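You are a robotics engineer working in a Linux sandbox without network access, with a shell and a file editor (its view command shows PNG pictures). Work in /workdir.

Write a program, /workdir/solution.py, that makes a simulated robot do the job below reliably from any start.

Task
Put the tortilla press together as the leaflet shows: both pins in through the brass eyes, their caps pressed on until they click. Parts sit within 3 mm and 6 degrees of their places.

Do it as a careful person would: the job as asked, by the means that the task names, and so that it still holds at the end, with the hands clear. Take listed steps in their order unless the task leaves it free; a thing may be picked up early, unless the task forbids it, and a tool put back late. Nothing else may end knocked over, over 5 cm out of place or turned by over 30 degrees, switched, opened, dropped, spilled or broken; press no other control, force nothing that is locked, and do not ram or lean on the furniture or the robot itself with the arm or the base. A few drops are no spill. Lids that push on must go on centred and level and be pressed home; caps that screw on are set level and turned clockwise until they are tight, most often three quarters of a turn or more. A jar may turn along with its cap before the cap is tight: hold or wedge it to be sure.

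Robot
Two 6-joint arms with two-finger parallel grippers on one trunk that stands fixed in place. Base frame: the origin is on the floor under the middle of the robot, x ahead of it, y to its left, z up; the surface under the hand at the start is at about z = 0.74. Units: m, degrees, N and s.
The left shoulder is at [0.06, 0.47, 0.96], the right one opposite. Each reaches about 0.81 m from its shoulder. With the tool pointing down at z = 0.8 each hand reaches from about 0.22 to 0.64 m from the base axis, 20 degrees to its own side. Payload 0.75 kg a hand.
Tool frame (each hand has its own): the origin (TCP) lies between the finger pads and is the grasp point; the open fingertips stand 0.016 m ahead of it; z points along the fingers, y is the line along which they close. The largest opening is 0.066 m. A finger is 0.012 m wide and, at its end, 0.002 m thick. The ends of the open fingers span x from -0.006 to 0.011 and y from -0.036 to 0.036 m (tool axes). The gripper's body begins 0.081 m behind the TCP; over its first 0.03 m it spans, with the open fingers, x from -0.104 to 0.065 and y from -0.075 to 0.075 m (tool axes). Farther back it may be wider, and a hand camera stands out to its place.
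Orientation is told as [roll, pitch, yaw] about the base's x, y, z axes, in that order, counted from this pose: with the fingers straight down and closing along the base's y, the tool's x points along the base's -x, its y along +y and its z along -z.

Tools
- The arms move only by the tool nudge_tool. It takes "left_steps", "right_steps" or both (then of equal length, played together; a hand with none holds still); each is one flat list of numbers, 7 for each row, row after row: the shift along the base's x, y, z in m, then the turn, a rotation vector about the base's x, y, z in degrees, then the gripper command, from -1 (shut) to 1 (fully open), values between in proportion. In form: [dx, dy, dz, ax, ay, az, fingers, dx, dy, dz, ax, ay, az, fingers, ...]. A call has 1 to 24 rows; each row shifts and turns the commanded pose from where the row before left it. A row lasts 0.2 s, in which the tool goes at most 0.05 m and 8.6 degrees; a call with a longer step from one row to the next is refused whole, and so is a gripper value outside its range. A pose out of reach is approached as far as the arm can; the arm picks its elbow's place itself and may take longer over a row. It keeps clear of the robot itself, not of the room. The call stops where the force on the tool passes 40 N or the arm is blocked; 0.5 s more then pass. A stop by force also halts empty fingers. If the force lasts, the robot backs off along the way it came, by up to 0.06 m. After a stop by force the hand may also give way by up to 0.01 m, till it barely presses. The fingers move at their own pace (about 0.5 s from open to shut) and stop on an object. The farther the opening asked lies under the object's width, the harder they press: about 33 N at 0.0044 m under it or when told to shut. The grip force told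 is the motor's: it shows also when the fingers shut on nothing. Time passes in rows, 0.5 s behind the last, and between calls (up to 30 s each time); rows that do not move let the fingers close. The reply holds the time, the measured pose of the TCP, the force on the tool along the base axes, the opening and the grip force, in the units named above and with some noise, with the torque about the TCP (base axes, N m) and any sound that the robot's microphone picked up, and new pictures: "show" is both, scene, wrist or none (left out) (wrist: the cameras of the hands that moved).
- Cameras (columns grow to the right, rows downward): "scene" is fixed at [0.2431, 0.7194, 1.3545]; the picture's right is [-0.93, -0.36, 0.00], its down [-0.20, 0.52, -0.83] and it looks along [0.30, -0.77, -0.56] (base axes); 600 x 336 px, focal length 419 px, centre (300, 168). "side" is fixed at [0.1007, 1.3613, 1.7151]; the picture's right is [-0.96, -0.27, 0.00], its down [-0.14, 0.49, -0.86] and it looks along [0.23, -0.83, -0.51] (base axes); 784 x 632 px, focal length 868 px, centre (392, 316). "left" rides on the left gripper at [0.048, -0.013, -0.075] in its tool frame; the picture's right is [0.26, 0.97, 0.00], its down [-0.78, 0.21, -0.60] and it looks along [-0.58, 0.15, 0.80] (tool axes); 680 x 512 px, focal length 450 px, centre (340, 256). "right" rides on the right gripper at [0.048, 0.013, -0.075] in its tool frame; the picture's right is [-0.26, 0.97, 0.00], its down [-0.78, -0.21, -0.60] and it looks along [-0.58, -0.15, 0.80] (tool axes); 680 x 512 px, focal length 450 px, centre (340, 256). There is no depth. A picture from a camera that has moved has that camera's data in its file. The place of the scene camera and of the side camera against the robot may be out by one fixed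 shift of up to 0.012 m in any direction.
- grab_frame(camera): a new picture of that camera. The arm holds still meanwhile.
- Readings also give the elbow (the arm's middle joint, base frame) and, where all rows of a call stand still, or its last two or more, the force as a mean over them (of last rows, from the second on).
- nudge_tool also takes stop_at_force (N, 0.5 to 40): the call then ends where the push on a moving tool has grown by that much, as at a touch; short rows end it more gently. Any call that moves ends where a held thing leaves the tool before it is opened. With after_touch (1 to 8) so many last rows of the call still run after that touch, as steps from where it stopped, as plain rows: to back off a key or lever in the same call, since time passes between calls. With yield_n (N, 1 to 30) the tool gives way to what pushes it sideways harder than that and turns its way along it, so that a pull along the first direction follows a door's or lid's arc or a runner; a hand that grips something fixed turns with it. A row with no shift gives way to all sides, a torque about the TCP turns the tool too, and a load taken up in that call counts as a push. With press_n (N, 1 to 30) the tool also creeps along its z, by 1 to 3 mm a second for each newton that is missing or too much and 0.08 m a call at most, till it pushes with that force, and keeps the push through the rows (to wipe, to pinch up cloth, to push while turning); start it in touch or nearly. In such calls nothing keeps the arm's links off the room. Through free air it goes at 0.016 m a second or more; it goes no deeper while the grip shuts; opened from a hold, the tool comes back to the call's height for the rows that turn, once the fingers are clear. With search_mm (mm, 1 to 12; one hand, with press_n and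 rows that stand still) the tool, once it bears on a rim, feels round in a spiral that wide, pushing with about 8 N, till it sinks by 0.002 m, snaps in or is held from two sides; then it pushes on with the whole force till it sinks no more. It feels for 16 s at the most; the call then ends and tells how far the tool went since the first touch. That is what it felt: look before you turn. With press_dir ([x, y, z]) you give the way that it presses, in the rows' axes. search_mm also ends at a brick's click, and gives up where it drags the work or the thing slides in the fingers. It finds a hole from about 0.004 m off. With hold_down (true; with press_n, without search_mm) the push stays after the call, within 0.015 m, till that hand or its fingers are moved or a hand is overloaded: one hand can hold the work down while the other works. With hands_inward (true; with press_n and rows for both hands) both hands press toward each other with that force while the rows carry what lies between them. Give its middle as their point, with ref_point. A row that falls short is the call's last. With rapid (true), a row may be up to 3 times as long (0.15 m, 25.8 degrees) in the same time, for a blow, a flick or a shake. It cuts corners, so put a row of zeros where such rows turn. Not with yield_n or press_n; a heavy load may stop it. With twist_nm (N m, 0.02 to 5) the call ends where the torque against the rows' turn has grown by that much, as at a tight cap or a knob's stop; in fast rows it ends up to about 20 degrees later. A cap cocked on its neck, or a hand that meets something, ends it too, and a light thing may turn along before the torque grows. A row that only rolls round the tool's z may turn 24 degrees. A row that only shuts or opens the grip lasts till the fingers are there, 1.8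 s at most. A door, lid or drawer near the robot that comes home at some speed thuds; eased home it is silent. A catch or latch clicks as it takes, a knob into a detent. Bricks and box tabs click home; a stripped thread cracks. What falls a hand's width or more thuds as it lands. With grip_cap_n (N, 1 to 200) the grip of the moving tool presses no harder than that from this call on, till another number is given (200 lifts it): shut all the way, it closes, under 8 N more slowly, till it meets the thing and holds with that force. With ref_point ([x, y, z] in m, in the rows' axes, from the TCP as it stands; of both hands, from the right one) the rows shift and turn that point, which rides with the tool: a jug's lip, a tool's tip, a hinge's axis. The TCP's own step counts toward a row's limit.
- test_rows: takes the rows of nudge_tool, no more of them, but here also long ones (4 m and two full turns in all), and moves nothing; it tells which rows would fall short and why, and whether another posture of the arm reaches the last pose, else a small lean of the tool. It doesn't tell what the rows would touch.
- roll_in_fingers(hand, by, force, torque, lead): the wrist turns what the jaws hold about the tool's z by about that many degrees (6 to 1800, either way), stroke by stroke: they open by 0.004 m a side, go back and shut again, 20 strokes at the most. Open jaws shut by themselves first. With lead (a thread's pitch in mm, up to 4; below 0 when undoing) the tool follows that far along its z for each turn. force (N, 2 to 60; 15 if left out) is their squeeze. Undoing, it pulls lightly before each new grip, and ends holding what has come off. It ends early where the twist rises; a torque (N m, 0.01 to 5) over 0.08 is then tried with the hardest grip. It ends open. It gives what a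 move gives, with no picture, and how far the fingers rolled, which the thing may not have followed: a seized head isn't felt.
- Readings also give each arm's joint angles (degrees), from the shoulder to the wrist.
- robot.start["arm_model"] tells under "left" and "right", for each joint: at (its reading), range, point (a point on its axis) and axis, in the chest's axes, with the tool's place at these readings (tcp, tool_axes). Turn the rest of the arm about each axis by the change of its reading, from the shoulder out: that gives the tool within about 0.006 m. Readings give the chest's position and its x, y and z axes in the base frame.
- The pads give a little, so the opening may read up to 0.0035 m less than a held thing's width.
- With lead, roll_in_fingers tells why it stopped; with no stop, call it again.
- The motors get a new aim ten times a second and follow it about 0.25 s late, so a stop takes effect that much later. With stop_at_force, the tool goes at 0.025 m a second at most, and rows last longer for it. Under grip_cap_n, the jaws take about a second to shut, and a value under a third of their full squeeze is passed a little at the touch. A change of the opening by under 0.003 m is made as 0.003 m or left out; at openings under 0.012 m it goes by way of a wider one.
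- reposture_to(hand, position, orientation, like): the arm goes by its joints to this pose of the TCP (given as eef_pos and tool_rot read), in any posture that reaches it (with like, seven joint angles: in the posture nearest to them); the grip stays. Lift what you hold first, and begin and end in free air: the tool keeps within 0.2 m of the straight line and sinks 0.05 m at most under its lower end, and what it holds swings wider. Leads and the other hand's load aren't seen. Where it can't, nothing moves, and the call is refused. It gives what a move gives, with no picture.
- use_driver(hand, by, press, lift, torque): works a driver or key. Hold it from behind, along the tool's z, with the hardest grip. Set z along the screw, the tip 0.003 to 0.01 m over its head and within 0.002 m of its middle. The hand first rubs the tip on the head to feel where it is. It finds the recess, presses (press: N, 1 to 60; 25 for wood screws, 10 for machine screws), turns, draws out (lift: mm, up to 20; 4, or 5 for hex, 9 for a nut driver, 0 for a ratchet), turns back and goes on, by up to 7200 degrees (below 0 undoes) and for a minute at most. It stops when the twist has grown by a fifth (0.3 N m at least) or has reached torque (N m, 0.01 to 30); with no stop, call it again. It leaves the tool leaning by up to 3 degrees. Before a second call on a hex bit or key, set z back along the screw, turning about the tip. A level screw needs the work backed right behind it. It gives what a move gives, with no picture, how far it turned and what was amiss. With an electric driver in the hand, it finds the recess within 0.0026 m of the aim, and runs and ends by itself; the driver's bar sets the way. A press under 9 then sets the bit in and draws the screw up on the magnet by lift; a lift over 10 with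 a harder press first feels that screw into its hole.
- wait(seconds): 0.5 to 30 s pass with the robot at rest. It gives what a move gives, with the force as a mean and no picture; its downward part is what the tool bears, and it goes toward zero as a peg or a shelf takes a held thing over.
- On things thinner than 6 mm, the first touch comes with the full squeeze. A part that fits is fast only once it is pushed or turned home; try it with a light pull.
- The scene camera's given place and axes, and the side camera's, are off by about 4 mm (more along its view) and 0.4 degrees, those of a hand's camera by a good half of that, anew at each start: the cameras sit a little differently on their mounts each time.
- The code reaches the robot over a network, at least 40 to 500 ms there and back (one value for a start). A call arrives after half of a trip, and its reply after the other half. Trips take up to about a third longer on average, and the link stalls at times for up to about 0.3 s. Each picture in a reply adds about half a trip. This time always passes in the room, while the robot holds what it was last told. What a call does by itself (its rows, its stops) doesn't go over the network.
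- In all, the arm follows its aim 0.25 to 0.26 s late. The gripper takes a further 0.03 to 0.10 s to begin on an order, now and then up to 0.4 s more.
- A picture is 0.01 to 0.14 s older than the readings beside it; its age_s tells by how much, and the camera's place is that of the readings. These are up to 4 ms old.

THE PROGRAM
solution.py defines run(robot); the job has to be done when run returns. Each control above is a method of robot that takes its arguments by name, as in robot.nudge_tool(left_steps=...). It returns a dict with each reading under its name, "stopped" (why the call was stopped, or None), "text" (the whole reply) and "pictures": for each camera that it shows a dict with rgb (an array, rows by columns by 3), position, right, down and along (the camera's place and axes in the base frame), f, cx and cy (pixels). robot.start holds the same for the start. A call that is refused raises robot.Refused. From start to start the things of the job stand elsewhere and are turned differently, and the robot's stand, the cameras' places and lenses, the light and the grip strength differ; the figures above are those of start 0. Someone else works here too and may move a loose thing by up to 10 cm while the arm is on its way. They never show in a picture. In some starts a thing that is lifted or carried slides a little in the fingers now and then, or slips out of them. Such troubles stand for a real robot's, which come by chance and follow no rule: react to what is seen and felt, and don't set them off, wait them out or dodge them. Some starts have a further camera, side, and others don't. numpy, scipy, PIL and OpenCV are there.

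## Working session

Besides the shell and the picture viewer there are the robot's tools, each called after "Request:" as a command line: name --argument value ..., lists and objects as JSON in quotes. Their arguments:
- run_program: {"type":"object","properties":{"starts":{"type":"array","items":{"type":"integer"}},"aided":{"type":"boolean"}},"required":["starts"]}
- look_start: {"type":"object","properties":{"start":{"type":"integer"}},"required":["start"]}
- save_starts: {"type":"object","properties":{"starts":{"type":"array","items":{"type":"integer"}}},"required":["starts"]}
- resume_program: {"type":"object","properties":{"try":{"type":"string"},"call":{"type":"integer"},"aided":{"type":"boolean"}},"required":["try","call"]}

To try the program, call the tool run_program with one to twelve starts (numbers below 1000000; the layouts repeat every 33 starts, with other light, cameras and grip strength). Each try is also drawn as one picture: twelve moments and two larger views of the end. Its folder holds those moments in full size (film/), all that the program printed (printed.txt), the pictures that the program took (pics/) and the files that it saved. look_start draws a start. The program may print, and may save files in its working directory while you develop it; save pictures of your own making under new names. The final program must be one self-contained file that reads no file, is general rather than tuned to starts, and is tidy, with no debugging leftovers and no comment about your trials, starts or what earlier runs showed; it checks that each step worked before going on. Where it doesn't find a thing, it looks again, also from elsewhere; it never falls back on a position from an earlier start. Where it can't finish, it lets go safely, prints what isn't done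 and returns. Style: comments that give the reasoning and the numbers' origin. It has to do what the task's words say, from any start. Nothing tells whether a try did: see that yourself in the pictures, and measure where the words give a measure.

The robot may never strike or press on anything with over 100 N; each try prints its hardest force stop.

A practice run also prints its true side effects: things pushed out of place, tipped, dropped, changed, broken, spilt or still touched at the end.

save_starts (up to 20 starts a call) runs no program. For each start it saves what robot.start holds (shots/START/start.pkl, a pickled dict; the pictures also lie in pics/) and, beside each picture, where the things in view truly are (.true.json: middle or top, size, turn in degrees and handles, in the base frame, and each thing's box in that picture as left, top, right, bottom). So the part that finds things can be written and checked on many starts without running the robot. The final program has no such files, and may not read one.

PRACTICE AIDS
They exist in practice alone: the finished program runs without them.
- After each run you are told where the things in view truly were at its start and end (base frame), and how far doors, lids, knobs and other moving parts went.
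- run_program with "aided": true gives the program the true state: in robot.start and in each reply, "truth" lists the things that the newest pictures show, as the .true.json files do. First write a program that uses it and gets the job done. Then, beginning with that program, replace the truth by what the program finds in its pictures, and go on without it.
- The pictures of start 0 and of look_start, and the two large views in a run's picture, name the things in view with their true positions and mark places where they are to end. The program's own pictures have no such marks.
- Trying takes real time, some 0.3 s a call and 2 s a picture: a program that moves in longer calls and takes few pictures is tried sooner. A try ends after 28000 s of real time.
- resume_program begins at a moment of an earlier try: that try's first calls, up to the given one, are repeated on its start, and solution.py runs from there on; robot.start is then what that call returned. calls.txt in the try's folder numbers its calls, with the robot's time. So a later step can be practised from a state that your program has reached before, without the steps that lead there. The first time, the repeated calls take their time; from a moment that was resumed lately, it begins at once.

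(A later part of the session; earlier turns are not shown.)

```bash
cd /workdir && ls && wc -l src/* && cat src/10_geom* src/20_models*
```

```text
dev
mont.py
pics
runs
shots
solution.py
src
start0
tmp
trace.txt
   238 src/10_geom.py
    82 src/20_models.py
   300 src/30_vision.py
   387 src/40_world.py
   112 src/50_arm.py
   105 src/60_plan.py
   290 src/65_grasp.py
   142 src/70_rig.py
   195 src/80_job.py
   232 src/85_job.py
  2083 total
"""Puts the tortilla press together in the leaflet's order: top plate, hinge pin, its cap, wear
block, lever, lever pin, its cap.

The arms' readings are degrees off, and the fits have about a millimetre of play. So the edges of
small models of the parts are fitted to the pictures, and one Kalman filter learns from these fits
both where the parts are and how each arm errs. Every placing is aimed with the held part and its
seat in the same picture, and is looked at again afterwards.

Lengths are in mm and angles in degrees; only the calls to the robot use metres. A pose is a 4 x 4
matrix. A twist is a shift followed by a rotation vector.
"""
import copy
import functools
import itertools

import cv2
import numpy as np
from scipy.spatial.transform import Rotation

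# ---------------------------------------------------------------------------------- geometry

RAD = np.pi / 180
X, Y, Z = np.eye(3)


def unit(v):
    v = np.asarray(v, float)
    return v / np.maximum(np.linalg.norm(v, axis=-1, keepdims=True), 1e-12)


def length(v):
    return np.linalg.norm(v, axis=-1)


def wrap(angle):
    return (angle + 180) % 360 - 180


def angle_between(a, b):
    return np.arccos(np.clip((unit(a) * unit(b)).sum(-1), -1, 1)) / RAD


def grid(*axes):
    """Every combination of the given values, one to a row."""
    return np.stack(np.meshgrid(*axes, indexing="ij"), -1).reshape(-1, len(axes))


def spiral(axis, step, count):
    """Evenly spread offsets across one of the main axes, from the middle outward."""
    turns = np.arange(count)[:, None]
    return step * np.sqrt(turns) * (np.cos(2.4 * turns) * np.roll(axis, 1) + np.sin(2.4 * turns) * np.roll(axis, 2))


def pose(rotation, position=(0, 0, 0)):
    """Like the next five functions, this works on stacks as well."""
    rotation, position = np.asarray(rotation), np.asarray(position)
    T = np.zeros(np.broadcast_shapes(rotation.shape[:-2], position.shape[:-1]) + (4, 4))
    T[..., :3, :3], T[..., :3, 3], T[..., 3, 3] = rotation, position, 1
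    return T


def shift(x=0.0, y=0.0, z=0.0):
    return pose(np.eye(3), np.stack(np.broadcast_arrays(x, y, z), -1))


def turn(axis, angle):
    """The pose that turns about the axis 'x', 'y' or 'z'."""
    i, j = {"x": (1, 2), "y": (2, 0), "z": (0, 1)}[axis]
    angle = np.asarray(angle) * RAD
    T = np.zeros(angle.shape + (4, 4)) + np.eye(4)
    T[..., i, i] = T[..., j, j] = np.cos(angle)
    T[..., j, i], T[..., i, j] = np.sin(angle), -np.sin(angle)
    return T


def inverse(T):
    back = T[..., :3, :3].swapaxes(-1, -2)
    return pose(back, -(back @ T[..., :3, 3:])[..., 0])


def apply(T, points):
    points = np.asarray(points, float)
    return points @ T[..., :3, :3].swapaxes(-1, -2) + (T[..., None, :3, 3] if points.ndim > 1 else T[..., :3, 3])


def yaw_of(T):
    return np.arctan2(T[..., 1, 0], T[..., 0, 0]) / RAD


def twist_pose(twist, about=(0, 0, 0)):
    """The pose that turns by the twist about the given point and then shifts."""
    twist = np.asarray(twist, float)
    R = cv2.Rodrigues(twist[3:] * RAD)[0]
    return pose(R, twist[:3] + about - R @ about)


def twist_of(T):
    return np.r_[T[:3, 3], Rotation.from_matrix(T[:3, :3]).as_rotvec() / RAD]


def difference(A, B):
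    """The shift and the turn, in the outer axes, that take pose B to pose A."""
    return np.r_[A[:3, 3] - B[:3, 3], twist_of(A @ inverse(B))[3:]]


def between(A, B, share):
    return twist_pose(difference(B, A) * share, A[:3, 3]) @ A


def aligned(T, own, wanted, about=(0, 0, 0)):
    """T after the least turn about its point `about` that lays its direction `own` along `wanted`."""
    now = T[:3, :3] @ own
    return twist_pose(np.r_[0, 0, 0, unit(np.cross(now, wanted)) * angle_between(now, wanted)], apply(T, about)) @ T


def adjoint(T):
    """Takes a twist told in the frame T to the same motion told in the outer frame."""
    x, y, z = T[:3, 3] * RAD
    A = np.zeros((6, 6))
    A[:3, :3] = A[3:, 3:] = T[:3, :3]
    A[:3, 3:] = np.array([[0, -z, y], [z, 0, -x], [-y, x, 0]]) @ T[:3, :3]
    return A


WOOD, WALNUT, RED, BRASS, STEEL, GREY, PAPER, HOLE, ROBOT, UNKNOWN = range(10)


class Solid:
    """A convex body of one colour between two parallel rings of corners; a mark is only painted on.

    Each row of `edges` holds a piece's two ends, the normals of the two faces that meet there, the
    radius it is rounded with, whether it only stands for a smooth surface, and the colour.
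    """

    def __init__(self, colour, a, b, bevel=0.0, mark=False):
        self.a, self.b = a, b = np.array(a, float), np.array(b, float)
        self.colour, self.bevel, self.mark = colour, bevel, mark
        self.centre = (a + b).mean(0) / 2
        self.radius = length(np.vstack([a, b]) - self.centre).max()
        sides = unit(np.cross(np.roll(a, -1, 0) - a, b - a))
        sides *= np.sign(((a - self.centre) * sides).sum(1))[:, None]
        axis = unit(np.cross(a[1] - a[0], a[2] - a[0]))
        axis *= np.sign(axis @ (b[0] - a[0]))
        self.normals = np.vstack([sides, -axis, axis])
        self.offsets = np.r_[(sides * a).sum(1), -axis @ a[0], axis @ b[0]]

    def edges(self):
        a, b, sides, axis = self.a, self.b, self.normals[:-2], self.normals[-1]
        rows = []
        for i in range(len(a)):
            lines = [(b[i - 1], b[i], axis if self.mark else sides[i - 1], axis, False)]
            if not self.mark:
                lines += [(a[i - 1], a[i], sides[i - 1], -axis, False),
                          (a[i], b[i], sides[i], sides[i - 1], len(a) > 8)]
            for p, q, n1, n2, smooth in lines:
                ends = np.linspace(p, q, int(length(q - p) / max(10, self.radius / 12)) + 2)
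                rows += [[*u, *v, *n1, *n2, self.bevel, smooth, self.colour] for u, v in zip(ends, ends[1:])]
        return np.array(rows)

    def skin(self):
        """Points over the surface, nearer together than the thinnest part is wide."""
        def spaced(p, q):
            return np.linspace(p, q, int(length(q - p).max() / 16) + 2)
        if len(self.a) > 4:
            ends = [ring[::len(ring) // 8] for ring in (self.a, self.b)]
            return spaced(*ends).reshape(-1, 3)
        rails = spaced(self.a, self.b).swapaxes(0, 1)
        cloud = spaced(spaced(rails[0], rails[1]), spaced(rails[3], rails[2]))
        outer = np.ones(cloud.shape[:3], bool)
        outer[1:-1, 1:-1, 1:-1] = False
        return cloud[outer]


def box(colour, xs, ys, zs, bevel=0.0, top=None):
    """A box from its three spans; `top` gives other x and y spans for its second end."""
    def ring(x, y, z):
        return [(x[0], y[0], z), (x[1], y[0], z), (x[1], y[1], z), (x[0], y[1], z)]
    return Solid(colour, ring(xs, ys, zs[0]), ring(*(top or (xs, ys)), zs[1]), bevel)


def rod(colour, axis, span, radius, at=(0, 0), sides=24, end_radius=None, mark=False):
    """A cylinder or cone along an axis. With eight sides the radius is that of the flats."""
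    angles = (np.arange(sides) + 0.5) * 2 * np.pi / sides
    outward = np.c_[np.cos(angles), np.sin(angles)] / np.cos(np.pi / sides) ** (1 if sides == 8 else 0.6)
    rings = [np.insert(at + r * outward, "xyz".index(axis), end, 1)
             for r, end in zip((radius, end_radius or radius), span)]
    return Solid(colour, *rings, mark=mark)


def hole(axis, level, facing, radius, at=(0, 0)):
    """The mouth of a hole, as a dark disc on a face."""
    return rod(HOLE, axis, (level, level + 0.02 * facing), radius, at, mark=True)


def skin_of(solids):
    return np.vstack([solid.skin for solid in solids if not solid.mark])


def gap(points, bodies, limit=40.0):
    """The least distance, up to the limit, from each set of points to bodies given as (solids, pose)."""
    flat = points.reshape(-1, 3).astype(np.float32)
    squares = (flat * flat).sum(1)
    least = np.full(len(flat), limit, np.float32)
    for solids, T in bodies:
        for solid in solids:
            if not solid.mark:
                centre = apply(T, solid.centre).astype(np.float32)
                near = np.nonzero(squares - flat @ (2 * centre) < (solid.radius + limit) ** 2 - centre @ centre)[0]
                normals = (solid.normals @ T[:3, :3].T).astype(np.float32)
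                beyond = normals @ flat[near].T - (solid.offsets + normals @ T[:3, 3]).astype(np.float32)[:, None]
                least[near] = np.minimum(least[near], beyond.max(0))
    return least.reshape(points.shape[:-1]).min(-1, initial=limit)


def cast(bodies, rays):
    """Distance, colour and normal of what each ray from the origin meets first."""
    distance = np.full(len(rays), np.inf)
    colour = np.full(len(rays), UNKNOWN)
    normal = np.zeros((len(rays), 3))
    for solids, T in bodies:
        eye, local = inverse(T)[:3, 3], rays @ T[:3, :3]
        for solid in solids:
            to = solid.centre - eye
            near = np.nonzero(to @ to - np.maximum(local @ to, 0) ** 2 < solid.radius ** 2)[0]
            if not len(near):
                continue
            slope = solid.normals @ local[near].T + 1e-12
            crossing = (solid.offsets - solid.normals @ eye)[:, None] / slope
            entries = np.where(slope < 0, crossing, -np.inf)
            entry = entries.max(0)
            hit = (entry > 0) & (entry < np.where(slope > 0, crossing, np.inf).min(0)) & (entry < distance[near])
            distance[near[hit]], colour[near[hit]] = entry[hit], solid.colour
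            normal[near[hit]] = solid.normals[entries[:, hit].argmax(0)] @ T[:3, :3].T
    return distance, colour, normal


# ------------------------------------------------------------------------------------ models
# The sizes are the kit's and the robot's own, measured on close pictures.

TABLE, BOARD = 740.0, 752.0
HINGE = shift(0, 104, 52)             # the two bores in the base's frame; the brass eyes are at +x
FULCRUM = shift(0, -100, 93.2)
PLATE_SEAT = HINGE @ shift(z=-28)
SOCKET = shift(0, -53.5, 40)          # the peg hole in the top plate's frame
CHEEK = 31.0                          # a fork's outer faces, from its middle
TIP = -84.0                           # a pin's tip, from the middle of its head


def fork(bore, half, wall, wall_top):
    y, z = at = bore[1:3, 3]
    return [box(WALNUT, (13, CHEEK), (y - half, y + half), (24, z + half), 1),
            box(WALNUT, (-CHEEK, -13), (y - half, y + half), (24, z + half), 1),
            box(WALNUT, (-CHEEK, CHEEK), wall, (24, wall_top), 1),
            rod(BRASS, "x", (CHEEK, CHEEK + 0.3), 11.6, at, mark=True), hole("x", CHEEK + 0.3, 1, 4.8, at),
            hole("x", 13, -1, 4.6, at), hole("x", -13, 1, 4.6, at), hole("x", -CHEEK, -1, 4.6, at)]


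MODELS = {
    # The board carries a ring for the block and a rest for each pin.
    "board": [box(GREY, (-340, 340), (-165, 165), (0, 12), 2), rod(GREY, "z", (12, 24), 12, (230, 115)),
              box(GREY, (233, 241), (18, 42), (12, 18)), box(GREY, (233, 241), (-57, -33), (12, 18))],
    "leaflet": [box(PAPER, (-211, 211), (-95.5, -94), (0, 268), top=((-211, 211), (51.5, 53)))],
    "base": [box(WOOD, (-90, 90), (-125, 125), (2, 24), 2), *fork(HINGE, 12, (116.3, 124.5), 60),
             *fork(FULCRUM, 13, (-122, -113.5), 101.4), box(WALNUT, (-13, 13), (-113, -87), (24, 80.2), 1)],
    # The top plate's origin lies under its bore, the lever's in its bore.
    "plate": [box(WOOD, (-85, 85), (-188, -19), (0, 16), 2), box(WALNUT, (-12, 12), (-178, 0), (16, 40), 1.2),
              rod(WALNUT, "x", (-12, 12), 11.8, (0, 28)), hole("x", 12, 1, 4.5, (0, 28)),
              hole("x", -12, -1, 4.5, (0, 28)), hole("z", 40, 1, 5.2, SOCKET[:2, 3])],
    "lever": [box(WALNUT, (-12, 12), (7.5, 250), (-13, 13), 3.2), rod(WALNUT, "x", (-12, 12), 12.9),
              hole("x", 12, 1, 4.7), hole("x", -12, -1, 4.7)],
    "block": [box(BRASS, (-12, 12), (-20, 20), (0, 16), 1.6), rod(BRASS, "z", (-12, 0), 4.8)],
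    "pin": [rod(RED, "x", (-10, 8), 10, sides=8), rod(RED, "x", (8, 10), 10, sides=8, end_radius=8.3),
            rod(STEEL, "x", (-10, TIP + 2.5), 4), rod(STEEL, "x", (TIP + 2.5, TIP), 4, end_radius=2.5)],
    "cap": [rod(RED, "x", (-8, 10), 10, sides=8), rod(RED, "x", (-8, -10), 10, sides=8, end_radius=8),
            hole("x", 10, 1, 4.2)],
}

# The ways a thing can lie on a level surface, the commonest first.
RESTS = {
    "board": [shift()], "leaflet": [shift()], "base": [shift()], "plate": [shift()],
    "lever": [shift(z=13), shift(z=12) @ turn("y", 90)],
    "block": [shift(z=12), shift(z=12) @ turn("y", 90), shift(z=20) @ turn("x", 90),
              shift(z=12.4) @ turn("x", 38), shift(z=16) @ turn("x", 180)],
    "pin": [shift(z=10), shift(z=10.9) @ turn("y", -4.8)],
    "cap": [shift(z=10), shift(z=10) @ turn("y", 90), shift(z=10) @ turn("y", -90)],
}

# Where a thing is gripped: the point, the line along which the fingers close, the width there, and
# how far the gripped faces reach below the point. Long things are taken at their centre of mass.
GRIPS = {
    "base": [(shift(x, y, z), width, 12) for x in (-21, 21) for y, z, width in ((-104.5, 85, 35), (108.2, 52, 32.5))],
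    "plate": [(shift(0, -99, 28) @ turn("z", 90), 24, 12)],
    "lever": [(shift(y=y) @ turn("z", 90), 24, 13) for y in (118, 88, 148)],
    "block": [(shift(z=8) @ turn("z", 90), 24, 8), (shift(z=8), 40, 8),
              *((shift(0, y, 8) @ turn("x", 90), 16, 8) for y in (-13.5, 13.5))],
    "pin": [(turn("x", roll) @ turn("z", 180), 20, 10) for roll in range(0, 180, 45)],
    "cap": [(turn("x", roll), 20, 10) for roll in range(0, 180, 45)],
}

OPEN = 66.0
PINCH = np.array([4.5, 0, 10])        # the middle of what the fingertips hold, in the tool's frame

# The hand behind the fingers, with 5 mm to spare.
PALM = [box(ROBOT, (-27, 27), (-80, 80), (-107, -76)), rod(ROBOT, "z", (-220, -107), 38, sides=8),
        box(ROBOT, (-109, -50), (-27, 27), (-145, -83)), box(ROBOT, (-50, -22), (-23, 23), (-140, -105)),
        box(ROBOT, (27, 70), (-31, 31), (-107, -67))]


@functools.lru_cache(maxsize=None)
def fingers(width):
    """Two tapering fingers, which pinch at their tips, and the knuckles behind them."""
    def span(side, inner, outer):
        return side * (width / 2 + inner), side * (width / 2 + outer)
    return ([box(ROBOT, (-0.45, 9.5), span(side, 0.1, 2), (16.1, -45), top=((-22, 22), span(side, 6, 28.1)))
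             for side in (-1, 1)] +
            [box(ROBOT, (-23, 27), span(side, 4, 30), (-81, -45)) for side in (-1, 1)])
```

```bash
cd /workdir && cat src/30_vision*
```

```text
# ------------------------------------------------------------------------------------ vision

# With r, g, b as logarithms counted from the grey board's, the ranges of brightness r, yellowness
# g - b and redness (r - g) - (g - b) / 3. Shade is yellowish here, and leaves that redness alone.
COLOURS = [
    (WOOD, (-0.7, 1.2), (0.22, 0.85), (0.05, 0.15)), (WALNUT, (-1.6, 0.15), (0.05, 0.9), (0.11, 0.36)),
    (RED, (-1.4, 1.2), (-0.2, 0.7), (0.42, 3.0)), (BRASS, (-1.2, 1.2), (0.72, 4.0), (-0.8, 0.06)),
    (STEEL, (-1.2, 1.2), (-0.1, 0.45), (-0.04, 0.1)), (GREY, (-1.1, 0.3), (-0.05, 0.2), (-0.025, 0.035)),
    (PAPER, (-0.3, 1.2), (0.0, 0.25), (-0.02, 0.05)), (HOLE, (-4.0, -1.0), (-1.0, 3.0), (-1.0, 2.0)),
    (ROBOT, (-4.0, -0.5), (-0.2, 0.5), (-0.08, 0.16)),
    # Where a face mirrors the lamp it is paler, and in deep shade it is darker still.
    (RED, (0.35, 1.2), (0.0, 0.3), (0.22, 3.0)), (BRASS, (0.55, 1.2), (0.2, 4.0), (-0.8, -0.04)),
    (WALNUT, (-0.4, 0.15), (0.02, 0.15), (0.08, 0.2)), (WOOD, (-1.3, -0.7), (0.6, 1.0), (0.08, 0.18)),
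]
# Brass also mirrors the lamp, the board or the wood, and then looks much like them.
MIRRORED = [(BRASS, (0.5, 1.2), (-0.2, 0.3), (-0.3, 0.0)), (BRASS, (-1.1, 0.3), (0.35, 0.8), (-0.2, 0.055)),
            (BRASS, (-1.4, 0.3), (0.9, 4.0), (0.0, 0.2))]
COLOUR_SLACK = (0.3, 0.1, 0.04)
BOARD_RGB = np.log([126.0, 119.0, 105.0])


class Picture:
    """One picture, with the measures that fitting needs. Points are told in the camera's frame."""

    def __init__(self, camera, data):
        self.camera = camera
        self.f = data["f"]
        self.middle = np.array([data["cx"], data["cy"]]) - 0.5
        self.rgb = cv2.GaussianBlur(np.asarray(data["rgb"], np.float32), (0, 0), 0.7)
        self.size = np.array(self.rgb.shape[1::-1])
        self.tone = np.log(self.rgb + 20)
        self.logs = np.log(self.rgb + 6)

    def likeness(self):
        """For each colour and pixel, from 0 to 1, whether the pixel could be of that colour."""
        r, g, b = cv2.split(self.logs - self.camera.grey.astype(np.float32))
        measures = r, g - b, (r - g) - (g - b) / 3
        maps = np.zeros((UNKNOWN + 1,) + r.shape, np.float32)
        maps[UNKNOWN] = 1
        for entry in COLOURS + MIRRORED:
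            colour, *ranges = entry
            inside = [np.clip(1 + np.minimum(value - low, high - value) / slack, 0, 1)
                      for value, (low, high), slack in zip(measures, ranges, COLOUR_SLACK)]
            maps[colour] = np.maximum(maps[colour], np.prod(inside, 0) * (0.75 if entry in MIRRORED else 1))
        return maps

    def for_search(self, bodies):
        """A copy in which the colours that these bodies explain say nothing for or against another thing."""
        rest = copy.copy(self)
        rest.likeness = self.likeness.copy()
        # Steel has the board's colour; what tells it apart is that it is nowhere even.
        slope = np.hypot(*np.gradient(cv2.GaussianBlur(self.tone[..., 1], (0, 0), 1.2)))
        rest.likeness[STEEL] *= np.clip(cv2.dilate(slope, np.ones((5, 5))) / 0.035, 0, 1)
        for solids, T in bodies:
            for solid in solids:
                corners = apply(T, [*solid.a, *solid.b])
                if solid.colour != GREY and corners[:, 2].min() > 5:
                    hull = cv2.convexHull(self.project(corners).round().astype(np.int32))
                    for colour in (solid.colour, GREY):
                        cv2.fillConvexPoly(rest.likeness[colour], hull, 0.35)
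                        cv2.polylines(rest.likeness[colour], [hull], True, 0.35, 4)
        return rest

    def like(self, colour, pixels):
        x, y = (np.clip(pixels[..., i] + 0.5, 0, self.size[i] - 1).astype(np.int32) for i in (0, 1))
        return self.likeness[colour, y, x]

    def project(self, points):
        return self.middle + self.f * points[..., :2] / np.maximum(points[..., 2:], 1.0)

    def rays(self, pixels):
        return unit(np.c_[(pixels - self.middle) / self.f, np.ones(len(pixels))])

    def holds(self, pixels, margin=3):
        x, y = pixels[..., 0], pixels[..., 1]
        return (x >= margin) & (y >= margin) & (x < self.size[0] - margin) & (y < self.size[1] - margin)


def read(image, pixels):
    """An image's values at a two-dimensional array of fractional pixels."""
    return cv2.remap(image, pixels.astype(np.float32), None, cv2.INTER_LINEAR, borderMode=cv2.BORDER_REPLICATE)


class Outline:
    """Points along those edges of a model that should show in a picture, about 5 px apart."""

    def __init__(self, picture, solids, T, others, spacing=5.0):
        self.picture = picture
        edges = np.vstack([solid.edges for solid in solids])
        eye = inverse(T)[:3, 3]
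        view = eye - edges[:, :3]
        front1, front2 = (view * edges[:, 6:9]).sum(1) > 0, (view * edges[:, 9:12]).sum(1) > 0
        start, end = apply(T, edges[:, :3]), apply(T, edges[:, 3:6])
        a, b = picture.project(start), picture.project(end)
        shown = np.where(edges[:, 13] > 0, front1 ^ front2, front1 | front2)
        shown &= (np.minimum(start[:, 2], end[:, 2]) > 15) & (picture.holds(a) | picture.holds(b))
        counts = np.where(shown, np.ceil(length(b - a) / spacing), 0).astype(int)
        row = np.repeat(np.arange(len(edges)), counts)
        share = (np.arange(len(row)) - (np.cumsum(counts) - counts)[row] + 0.5) / counts[row]
        edges, crease = edges[row], (front1 & front2)[row]
        points = edges[:, :3] + share[:, None] * (edges[:, 3:6] - edges[:, :3])
        along = unit((b - a)[row])
        across = np.c_[-along[:, 1], along[:, 0]]
        seen = apply(T, points)
        pixels = picture.project(seen)

        # What lies on the edge and just beside it tells whether it is hidden, or only a seam.
        sides = np.vstack([pixels + k * across for k in (-1.5, 0, 1.5)])
        distance, colour, normal = (v.reshape(3, len(row), *v.shape[1:])
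                                    for v in cast([(solids, T)] + others, picture.rays(sides)))
        alike = colour[0] == colour[2]
        keep = picture.holds(pixels) & (distance[1] > length(seen) - 0.6)
        keep &= ~(alike & (((normal[0] * normal[2]).sum(1) > 0.8) | (colour[0] == UNKNOWN)))
        if solids[0].colour != ROBOT:
            # The robot's model is rough: stay well clear of it.
            robot = [body for body in others if body[0][0].colour == ROBOT]
            around = np.vstack([pixels + 5 * step for step in (across, -across, along, -along)])
            keep &= cast(robot, picture.rays(around))[0].reshape(4, len(row)).min(0) > length(seen) + 3

        # A rounded edge shows where the line of sight grazes it, or else in the middle of its arc.
        n1, n2, sight = edges[:, 6:9], edges[:, 9:12], eye - points
        grazed = unit(n1 * abs((sight * n2).sum(1))[:, None] + n2 * abs((sight * n1).sum(1))[:, None])
        points = points + edges[:, 12:13] * (np.where(crease[:, None], unit(n1 + n2), grazed) - n1 - n2)
        trust = np.where(crease & (edges[:, 12] > 0.8), 0.15, np.where(alike, 0.4, 1.0))
        if solids[0].colour != GREY:
            # Strong colours bleed into what is beside them.
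            colour[~np.isin(colour, [solid.colour for solid in solids])] = UNKNOWN
        self.points, self.across, self.colours = points[keep], across[keep], colour[::2].T[keep]
        self.weights = (trust * length(b - a)[row] / counts[row] / spacing)[keep]
        self.own = edges[keep, 14].astype(int)

    def motion(self, T):
        """The points' pixels, and how these move with a twist of the model."""
        seen = apply(T, self.points)
        pixels = self.picture.project(seen)
        slopes = (self.picture.f * T[:2, :3] - (pixels - self.picture.middle)[..., None] * T[2, :3])
        slopes /= seen[:, 2, None, None]
        return pixels, np.concatenate([slopes, np.cross(self.points[:, None], slopes) * RAD], -1)

    def evidence(self, pixels, reach, which=slice(None)):
        """From 0 to 1, how much each place looks like its edge, by the pixels that far to either side."""
        picture, step, colours = self.picture, reach * self.across[which], self.colours[which]
        change = read(picture.tone, pixels - step) - read(picture.tone, pixels + step)
        contrast = np.einsum("ijk,ijk->ij", change, change)
        fitting = (0.15 + 0.85 * picture.like(colours[:, 0], pixels - step)) \
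            * (0.15 + 0.85 * picture.like(colours[:, 1], pixels + step))
        # Grain and noise make steps of about a tenth in tone.
        return np.where(picture.holds(pixels, 1), fitting * contrast / (contrast + 0.12 ** 2), 0.3)

    def match(self, pixels, reach):
        """How far across each point the likeliest edge lies, and the evidence for it."""
        offsets = np.arange(-np.ceil(reach) - 1.5, np.ceil(reach) + 1.6, 0.5)
        line = pixels + offsets[:, None, None] * self.across
        along = self.across[:, ::-1] * (1, -1)
        profile = sum(read(self.picture.rgb, line + k * along) for k in (-1.3, 0, 1.3))
        slope = length(profile[2:] - profile[:-2])
        before, here, after = slope[:-2], slope[1:-1], slope[2:]
        evidence = self.evidence(line[2:-2], 1.8) * ((here >= before) & (here > after))
        best = (evidence * here ** 0.25 * np.exp(-(offsets[2:-2, None] / reach) ** 2)).argmax(0), np.arange(len(pixels))
        bend = np.minimum(before - 2 * here + after, -1e-6)[best]
        return offsets[2:-2][best[0]] + np.clip(0.25 * (before - after)[best] / bend, -0.5, 0.5), evidence[best]

    def scan(self, T, spread):
        """The best few twists on a grid over all that the covariance `spread` lets the picture show,
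        the grid's step, and the spread in pixels."""
        pixels, motion = self.motion(T)
        which = np.searchsorted(np.cumsum(self.weights), (np.arange(80) + 0.5) / 80 * self.weights.sum())
        values, vectors = np.linalg.eigh(spread)
        root = vectors * np.sqrt(np.maximum(values, 0))
        moves = np.einsum("ij,ijk->ik", self.across[which], motion[which]) @ root
        _, sizes, modes = np.linalg.svd(moves / np.sqrt(len(which)), full_matrices=False)
        step = 3.0
        while np.prod(2 * np.round(3 * sizes / step) + 1) > 20000:
            step *= 1.15
        counts = np.round(3 * sizes / step)
        trials = grid(*(np.arange(-n, n + 1) for n in counts))
        sigmas = trials * step / np.maximum(sizes, 1e-6)
        trials, sigmas = trials[length(sigmas) < 3.8], sigmas[length(sigmas) < 3.8]
        twists = sigmas @ modes @ root.T
        moved = pixels[which] + (twists @ motion[which].reshape(-1, 6).T).reshape(len(twists), -1, 2)
        scores = self.evidence(moved, 0.5 + 0.6 * step, which).mean(1) - 0.004 * length(sigmas) ** 2
        found, least = [], 0.85 * scores.max()
        while len(found) < 3 and scores.max() >= least:
            found.append(twists[scores.argmax()])
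            scores[length(trials - trials[scores.argmax()]) < 2.3] = -1
        return found, step, sizes[0]


class Fit:
    """The pose in the camera's frame at which a model best matches a picture.

    The prior is the pose T with the covariance `spread` of a twist in the model's own frame; the
    first, coarse search goes over `search` if that is given. The outline's `size` in points tells
    how much of the model is in view, and `quality` how well it matches, from 0 to 1. `weakest` tells
    the same of the edges of its worst colour, and `leeway` how many pixels the search had.
    """

    def __init__(self, picture, solids, T, spread, others, search=None):
        self.picture, self.solids, self.prior, self.others = picture, solids, T, others
        self.firmness = np.linalg.inv(spread + 1e-6 * np.eye(6))
        outline = Outline(picture, solids, T, others)
        self.pose, self.size, self.quality, self.leeway = T, outline.weights.sum(), 0.0, 0.0
        if self.size < 3:
            return
        self.centre = np.average(outline.points, 0, outline.weights)
        self.extent = 2 + np.average(length(outline.points - self.centre), 0, outline.weights)
        twists, step, self.leeway = outline.scan(T, spread if search is None else search)
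        tries = [self.refine(outline, T @ twist_pose(twist), (1.6 * step, step, 3)) for twist in twists]
        T = max(tries, key=lambda found: found[1].sum())[0]
        for reaches in ((4, 3, 2), (2, 1.5)):
            outline = Outline(picture, solids, T, others)
            if outline.weights.sum() < 3:
                return
            T, support, self.information, self.pull = self.refine(outline, T, reaches)
        self.pose, self.size = T, outline.weights.sum()
        self.quality = support.sum() / self.size * self.agreement()
        shares = np.bincount(outline.own, outline.weights)
        self.weakest = (np.bincount(outline.own, support)[shares > self.size / 5] / shares[shares > self.size / 5]).min()

    def refine(self, outline, T, reaches):
        """Gauss-Newton steps toward the edges found within ever smaller reaches (px)."""
        for reach in reaches:
            pixels, motion = outline.motion(T)
            rows = np.einsum("ij,ijk->ik", outline.across, motion)
            offsets, evidence = outline.match(pixels, reach)
            # From close by, what the model is off by outweighs the picture's own error.
            coarse = np.hypot(1, 0.25 * self.picture.f / apply(T, outline.points)[:, 2])
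            rows, offsets = rows / coarse[:, None], offsets / coarse
            done, step = twist_of(inverse(self.prior) @ T), np.zeros(6)
            for scale in (reach, reach / 2, reach / 3):
                # An edge is found to about 0.6 px; one far from the rest counts for less.
                weights = outline.weights * evidence / (1 + ((offsets - rows @ step) / scale) ** 2) / 0.6 ** 2
                information = rows.T @ (rows * weights[:, None])
                pull = rows.T @ (weights * offsets) + information @ done
                step = np.linalg.solve(information + self.firmness, pull) - done
            T = T @ twist_pose(step)
        support = outline.weights * evidence * np.exp(-((offsets - rows @ step) / 1.6) ** 2)
        return T, support, information, pull

    def agreement(self):
        """How well the colours inside the outline suit the model; a small patch counts for more than its area."""
        picture, main = self.picture, self.solids[0].colour
        corners = picture.project(apply(self.pose, np.vstack([[*s.a, *s.b] for s in self.solids])))
        low, high = np.clip([corners.min(0) - 10, corners.max(0) + 10], 0, picture.size - 1)
        pixels = grid(*np.linspace(low, high, 44).T)
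        rays = picture.rays(pixels)
        distance, colour, _ = cast([(self.solids, self.pose)], rays)
        nearest, beside, _ = cast(self.others, rays)
        shown = distance < nearest
        if not shown.any():
            return 0.0
        weights = (np.bincount(colour[shown])[colour[shown]] + 10) ** -0.5
        suited = np.average(picture.like(colour[shown], pixels[shown]), weights=weights)
        if main == GREY:
            suited = min(1.0, 1.25 * suited)        # parts that are not yet found cover some of the board
        if main in (RED, BRASS):
            # Where the colour goes on beyond the outline, this is a piece of something else.
            reach = 1 + 2 * np.ceil(3 * 44 / np.maximum(high - low, 20)).astype(int)
            explained = shown | (beside == main) | (beside == ROBOT)
            explained = cv2.dilate(explained.reshape(44, 44).astype(np.uint8), np.ones(reach))
            suited /= 1 + 3 * (picture.like(main, pixels[explained.ravel() == 0]) > 0.9).sum() / shown.sum()
        return suited


@functools.lru_cache(maxsize=None)
def top_view(kind, rest):
    """Points on top of a resting thing, by colour; under UNKNOWN, points on the ground around it."""
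    skin = apply(RESTS[kind][rest], skin_of(MODELS[kind]))
    low, high = skin.min(0)[:2], skin.max(0)[:2]
    eye = np.array([0, 0, 1e5])
    rays = unit(grid(*np.linspace(low + 3, high - 3, 31).T, [0]) - eye)
    distance, colour, _ = cast([(MODELS[kind], shift(*-eye) @ RESTS[kind][rest])], rays)
    groups = {c: eye + rays[colour == c] * distance[colour == c, None] for c in set(colour) - {UNKNOWN, HOLE}}
    groups = {c: np.random.default_rng(0).permutation(points)[:160 if c == GREY else 40] for c, points in groups.items()}
    margin = 7 + 0.02 * (high - low).min()
    rim = np.ones((7, 7), bool)
    rim[1:-1, 1:-1] = False
    return {**groups, UNKNOWN: grid(*np.linspace(low - margin, high + margin, 7).T, [0])[rim.ravel()]}


def rank_by_colour(picture, kind, rest, places, count):
    """Of the places where a thing might rest, the few unlike ones where the picture has its colours."""
    groups, main = top_view(kind, rest), MODELS[kind][0].colour
    seen, scores = inverse(picture.camera.pose) @ places, np.ones(len(places))
    for colour, points in groups.items():
        for part in np.array_split(np.nonzero(scores > 0.2)[0], 1 + len(places) // 5000):
            pixels = picture.project(apply(seen[part], points))
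            like = 1 - 0.8 * picture.like(main, pixels) if colour == UNKNOWN else picture.like(colour, pixels)
            scores[part] *= np.where(picture.holds(pixels), like, 0.5).mean(1)
    corners = apply(places, groups[UNKNOWN][[0, -1]])
    apart = 8 + 0.1 * length(groups[UNKNOWN][0] - groups[UNKNOWN][-1])
    found, least = [], max(0.15, 0.6 * scores.max(initial=0))
    while len(found) < count and scores.max(initial=0) > least:
        best = scores.argmax()
        found.append((scores[best], places[best] @ RESTS[kind][rest]))
        scores[length(corners - corners[best]).max(1) < apart] = 0
    return found
```

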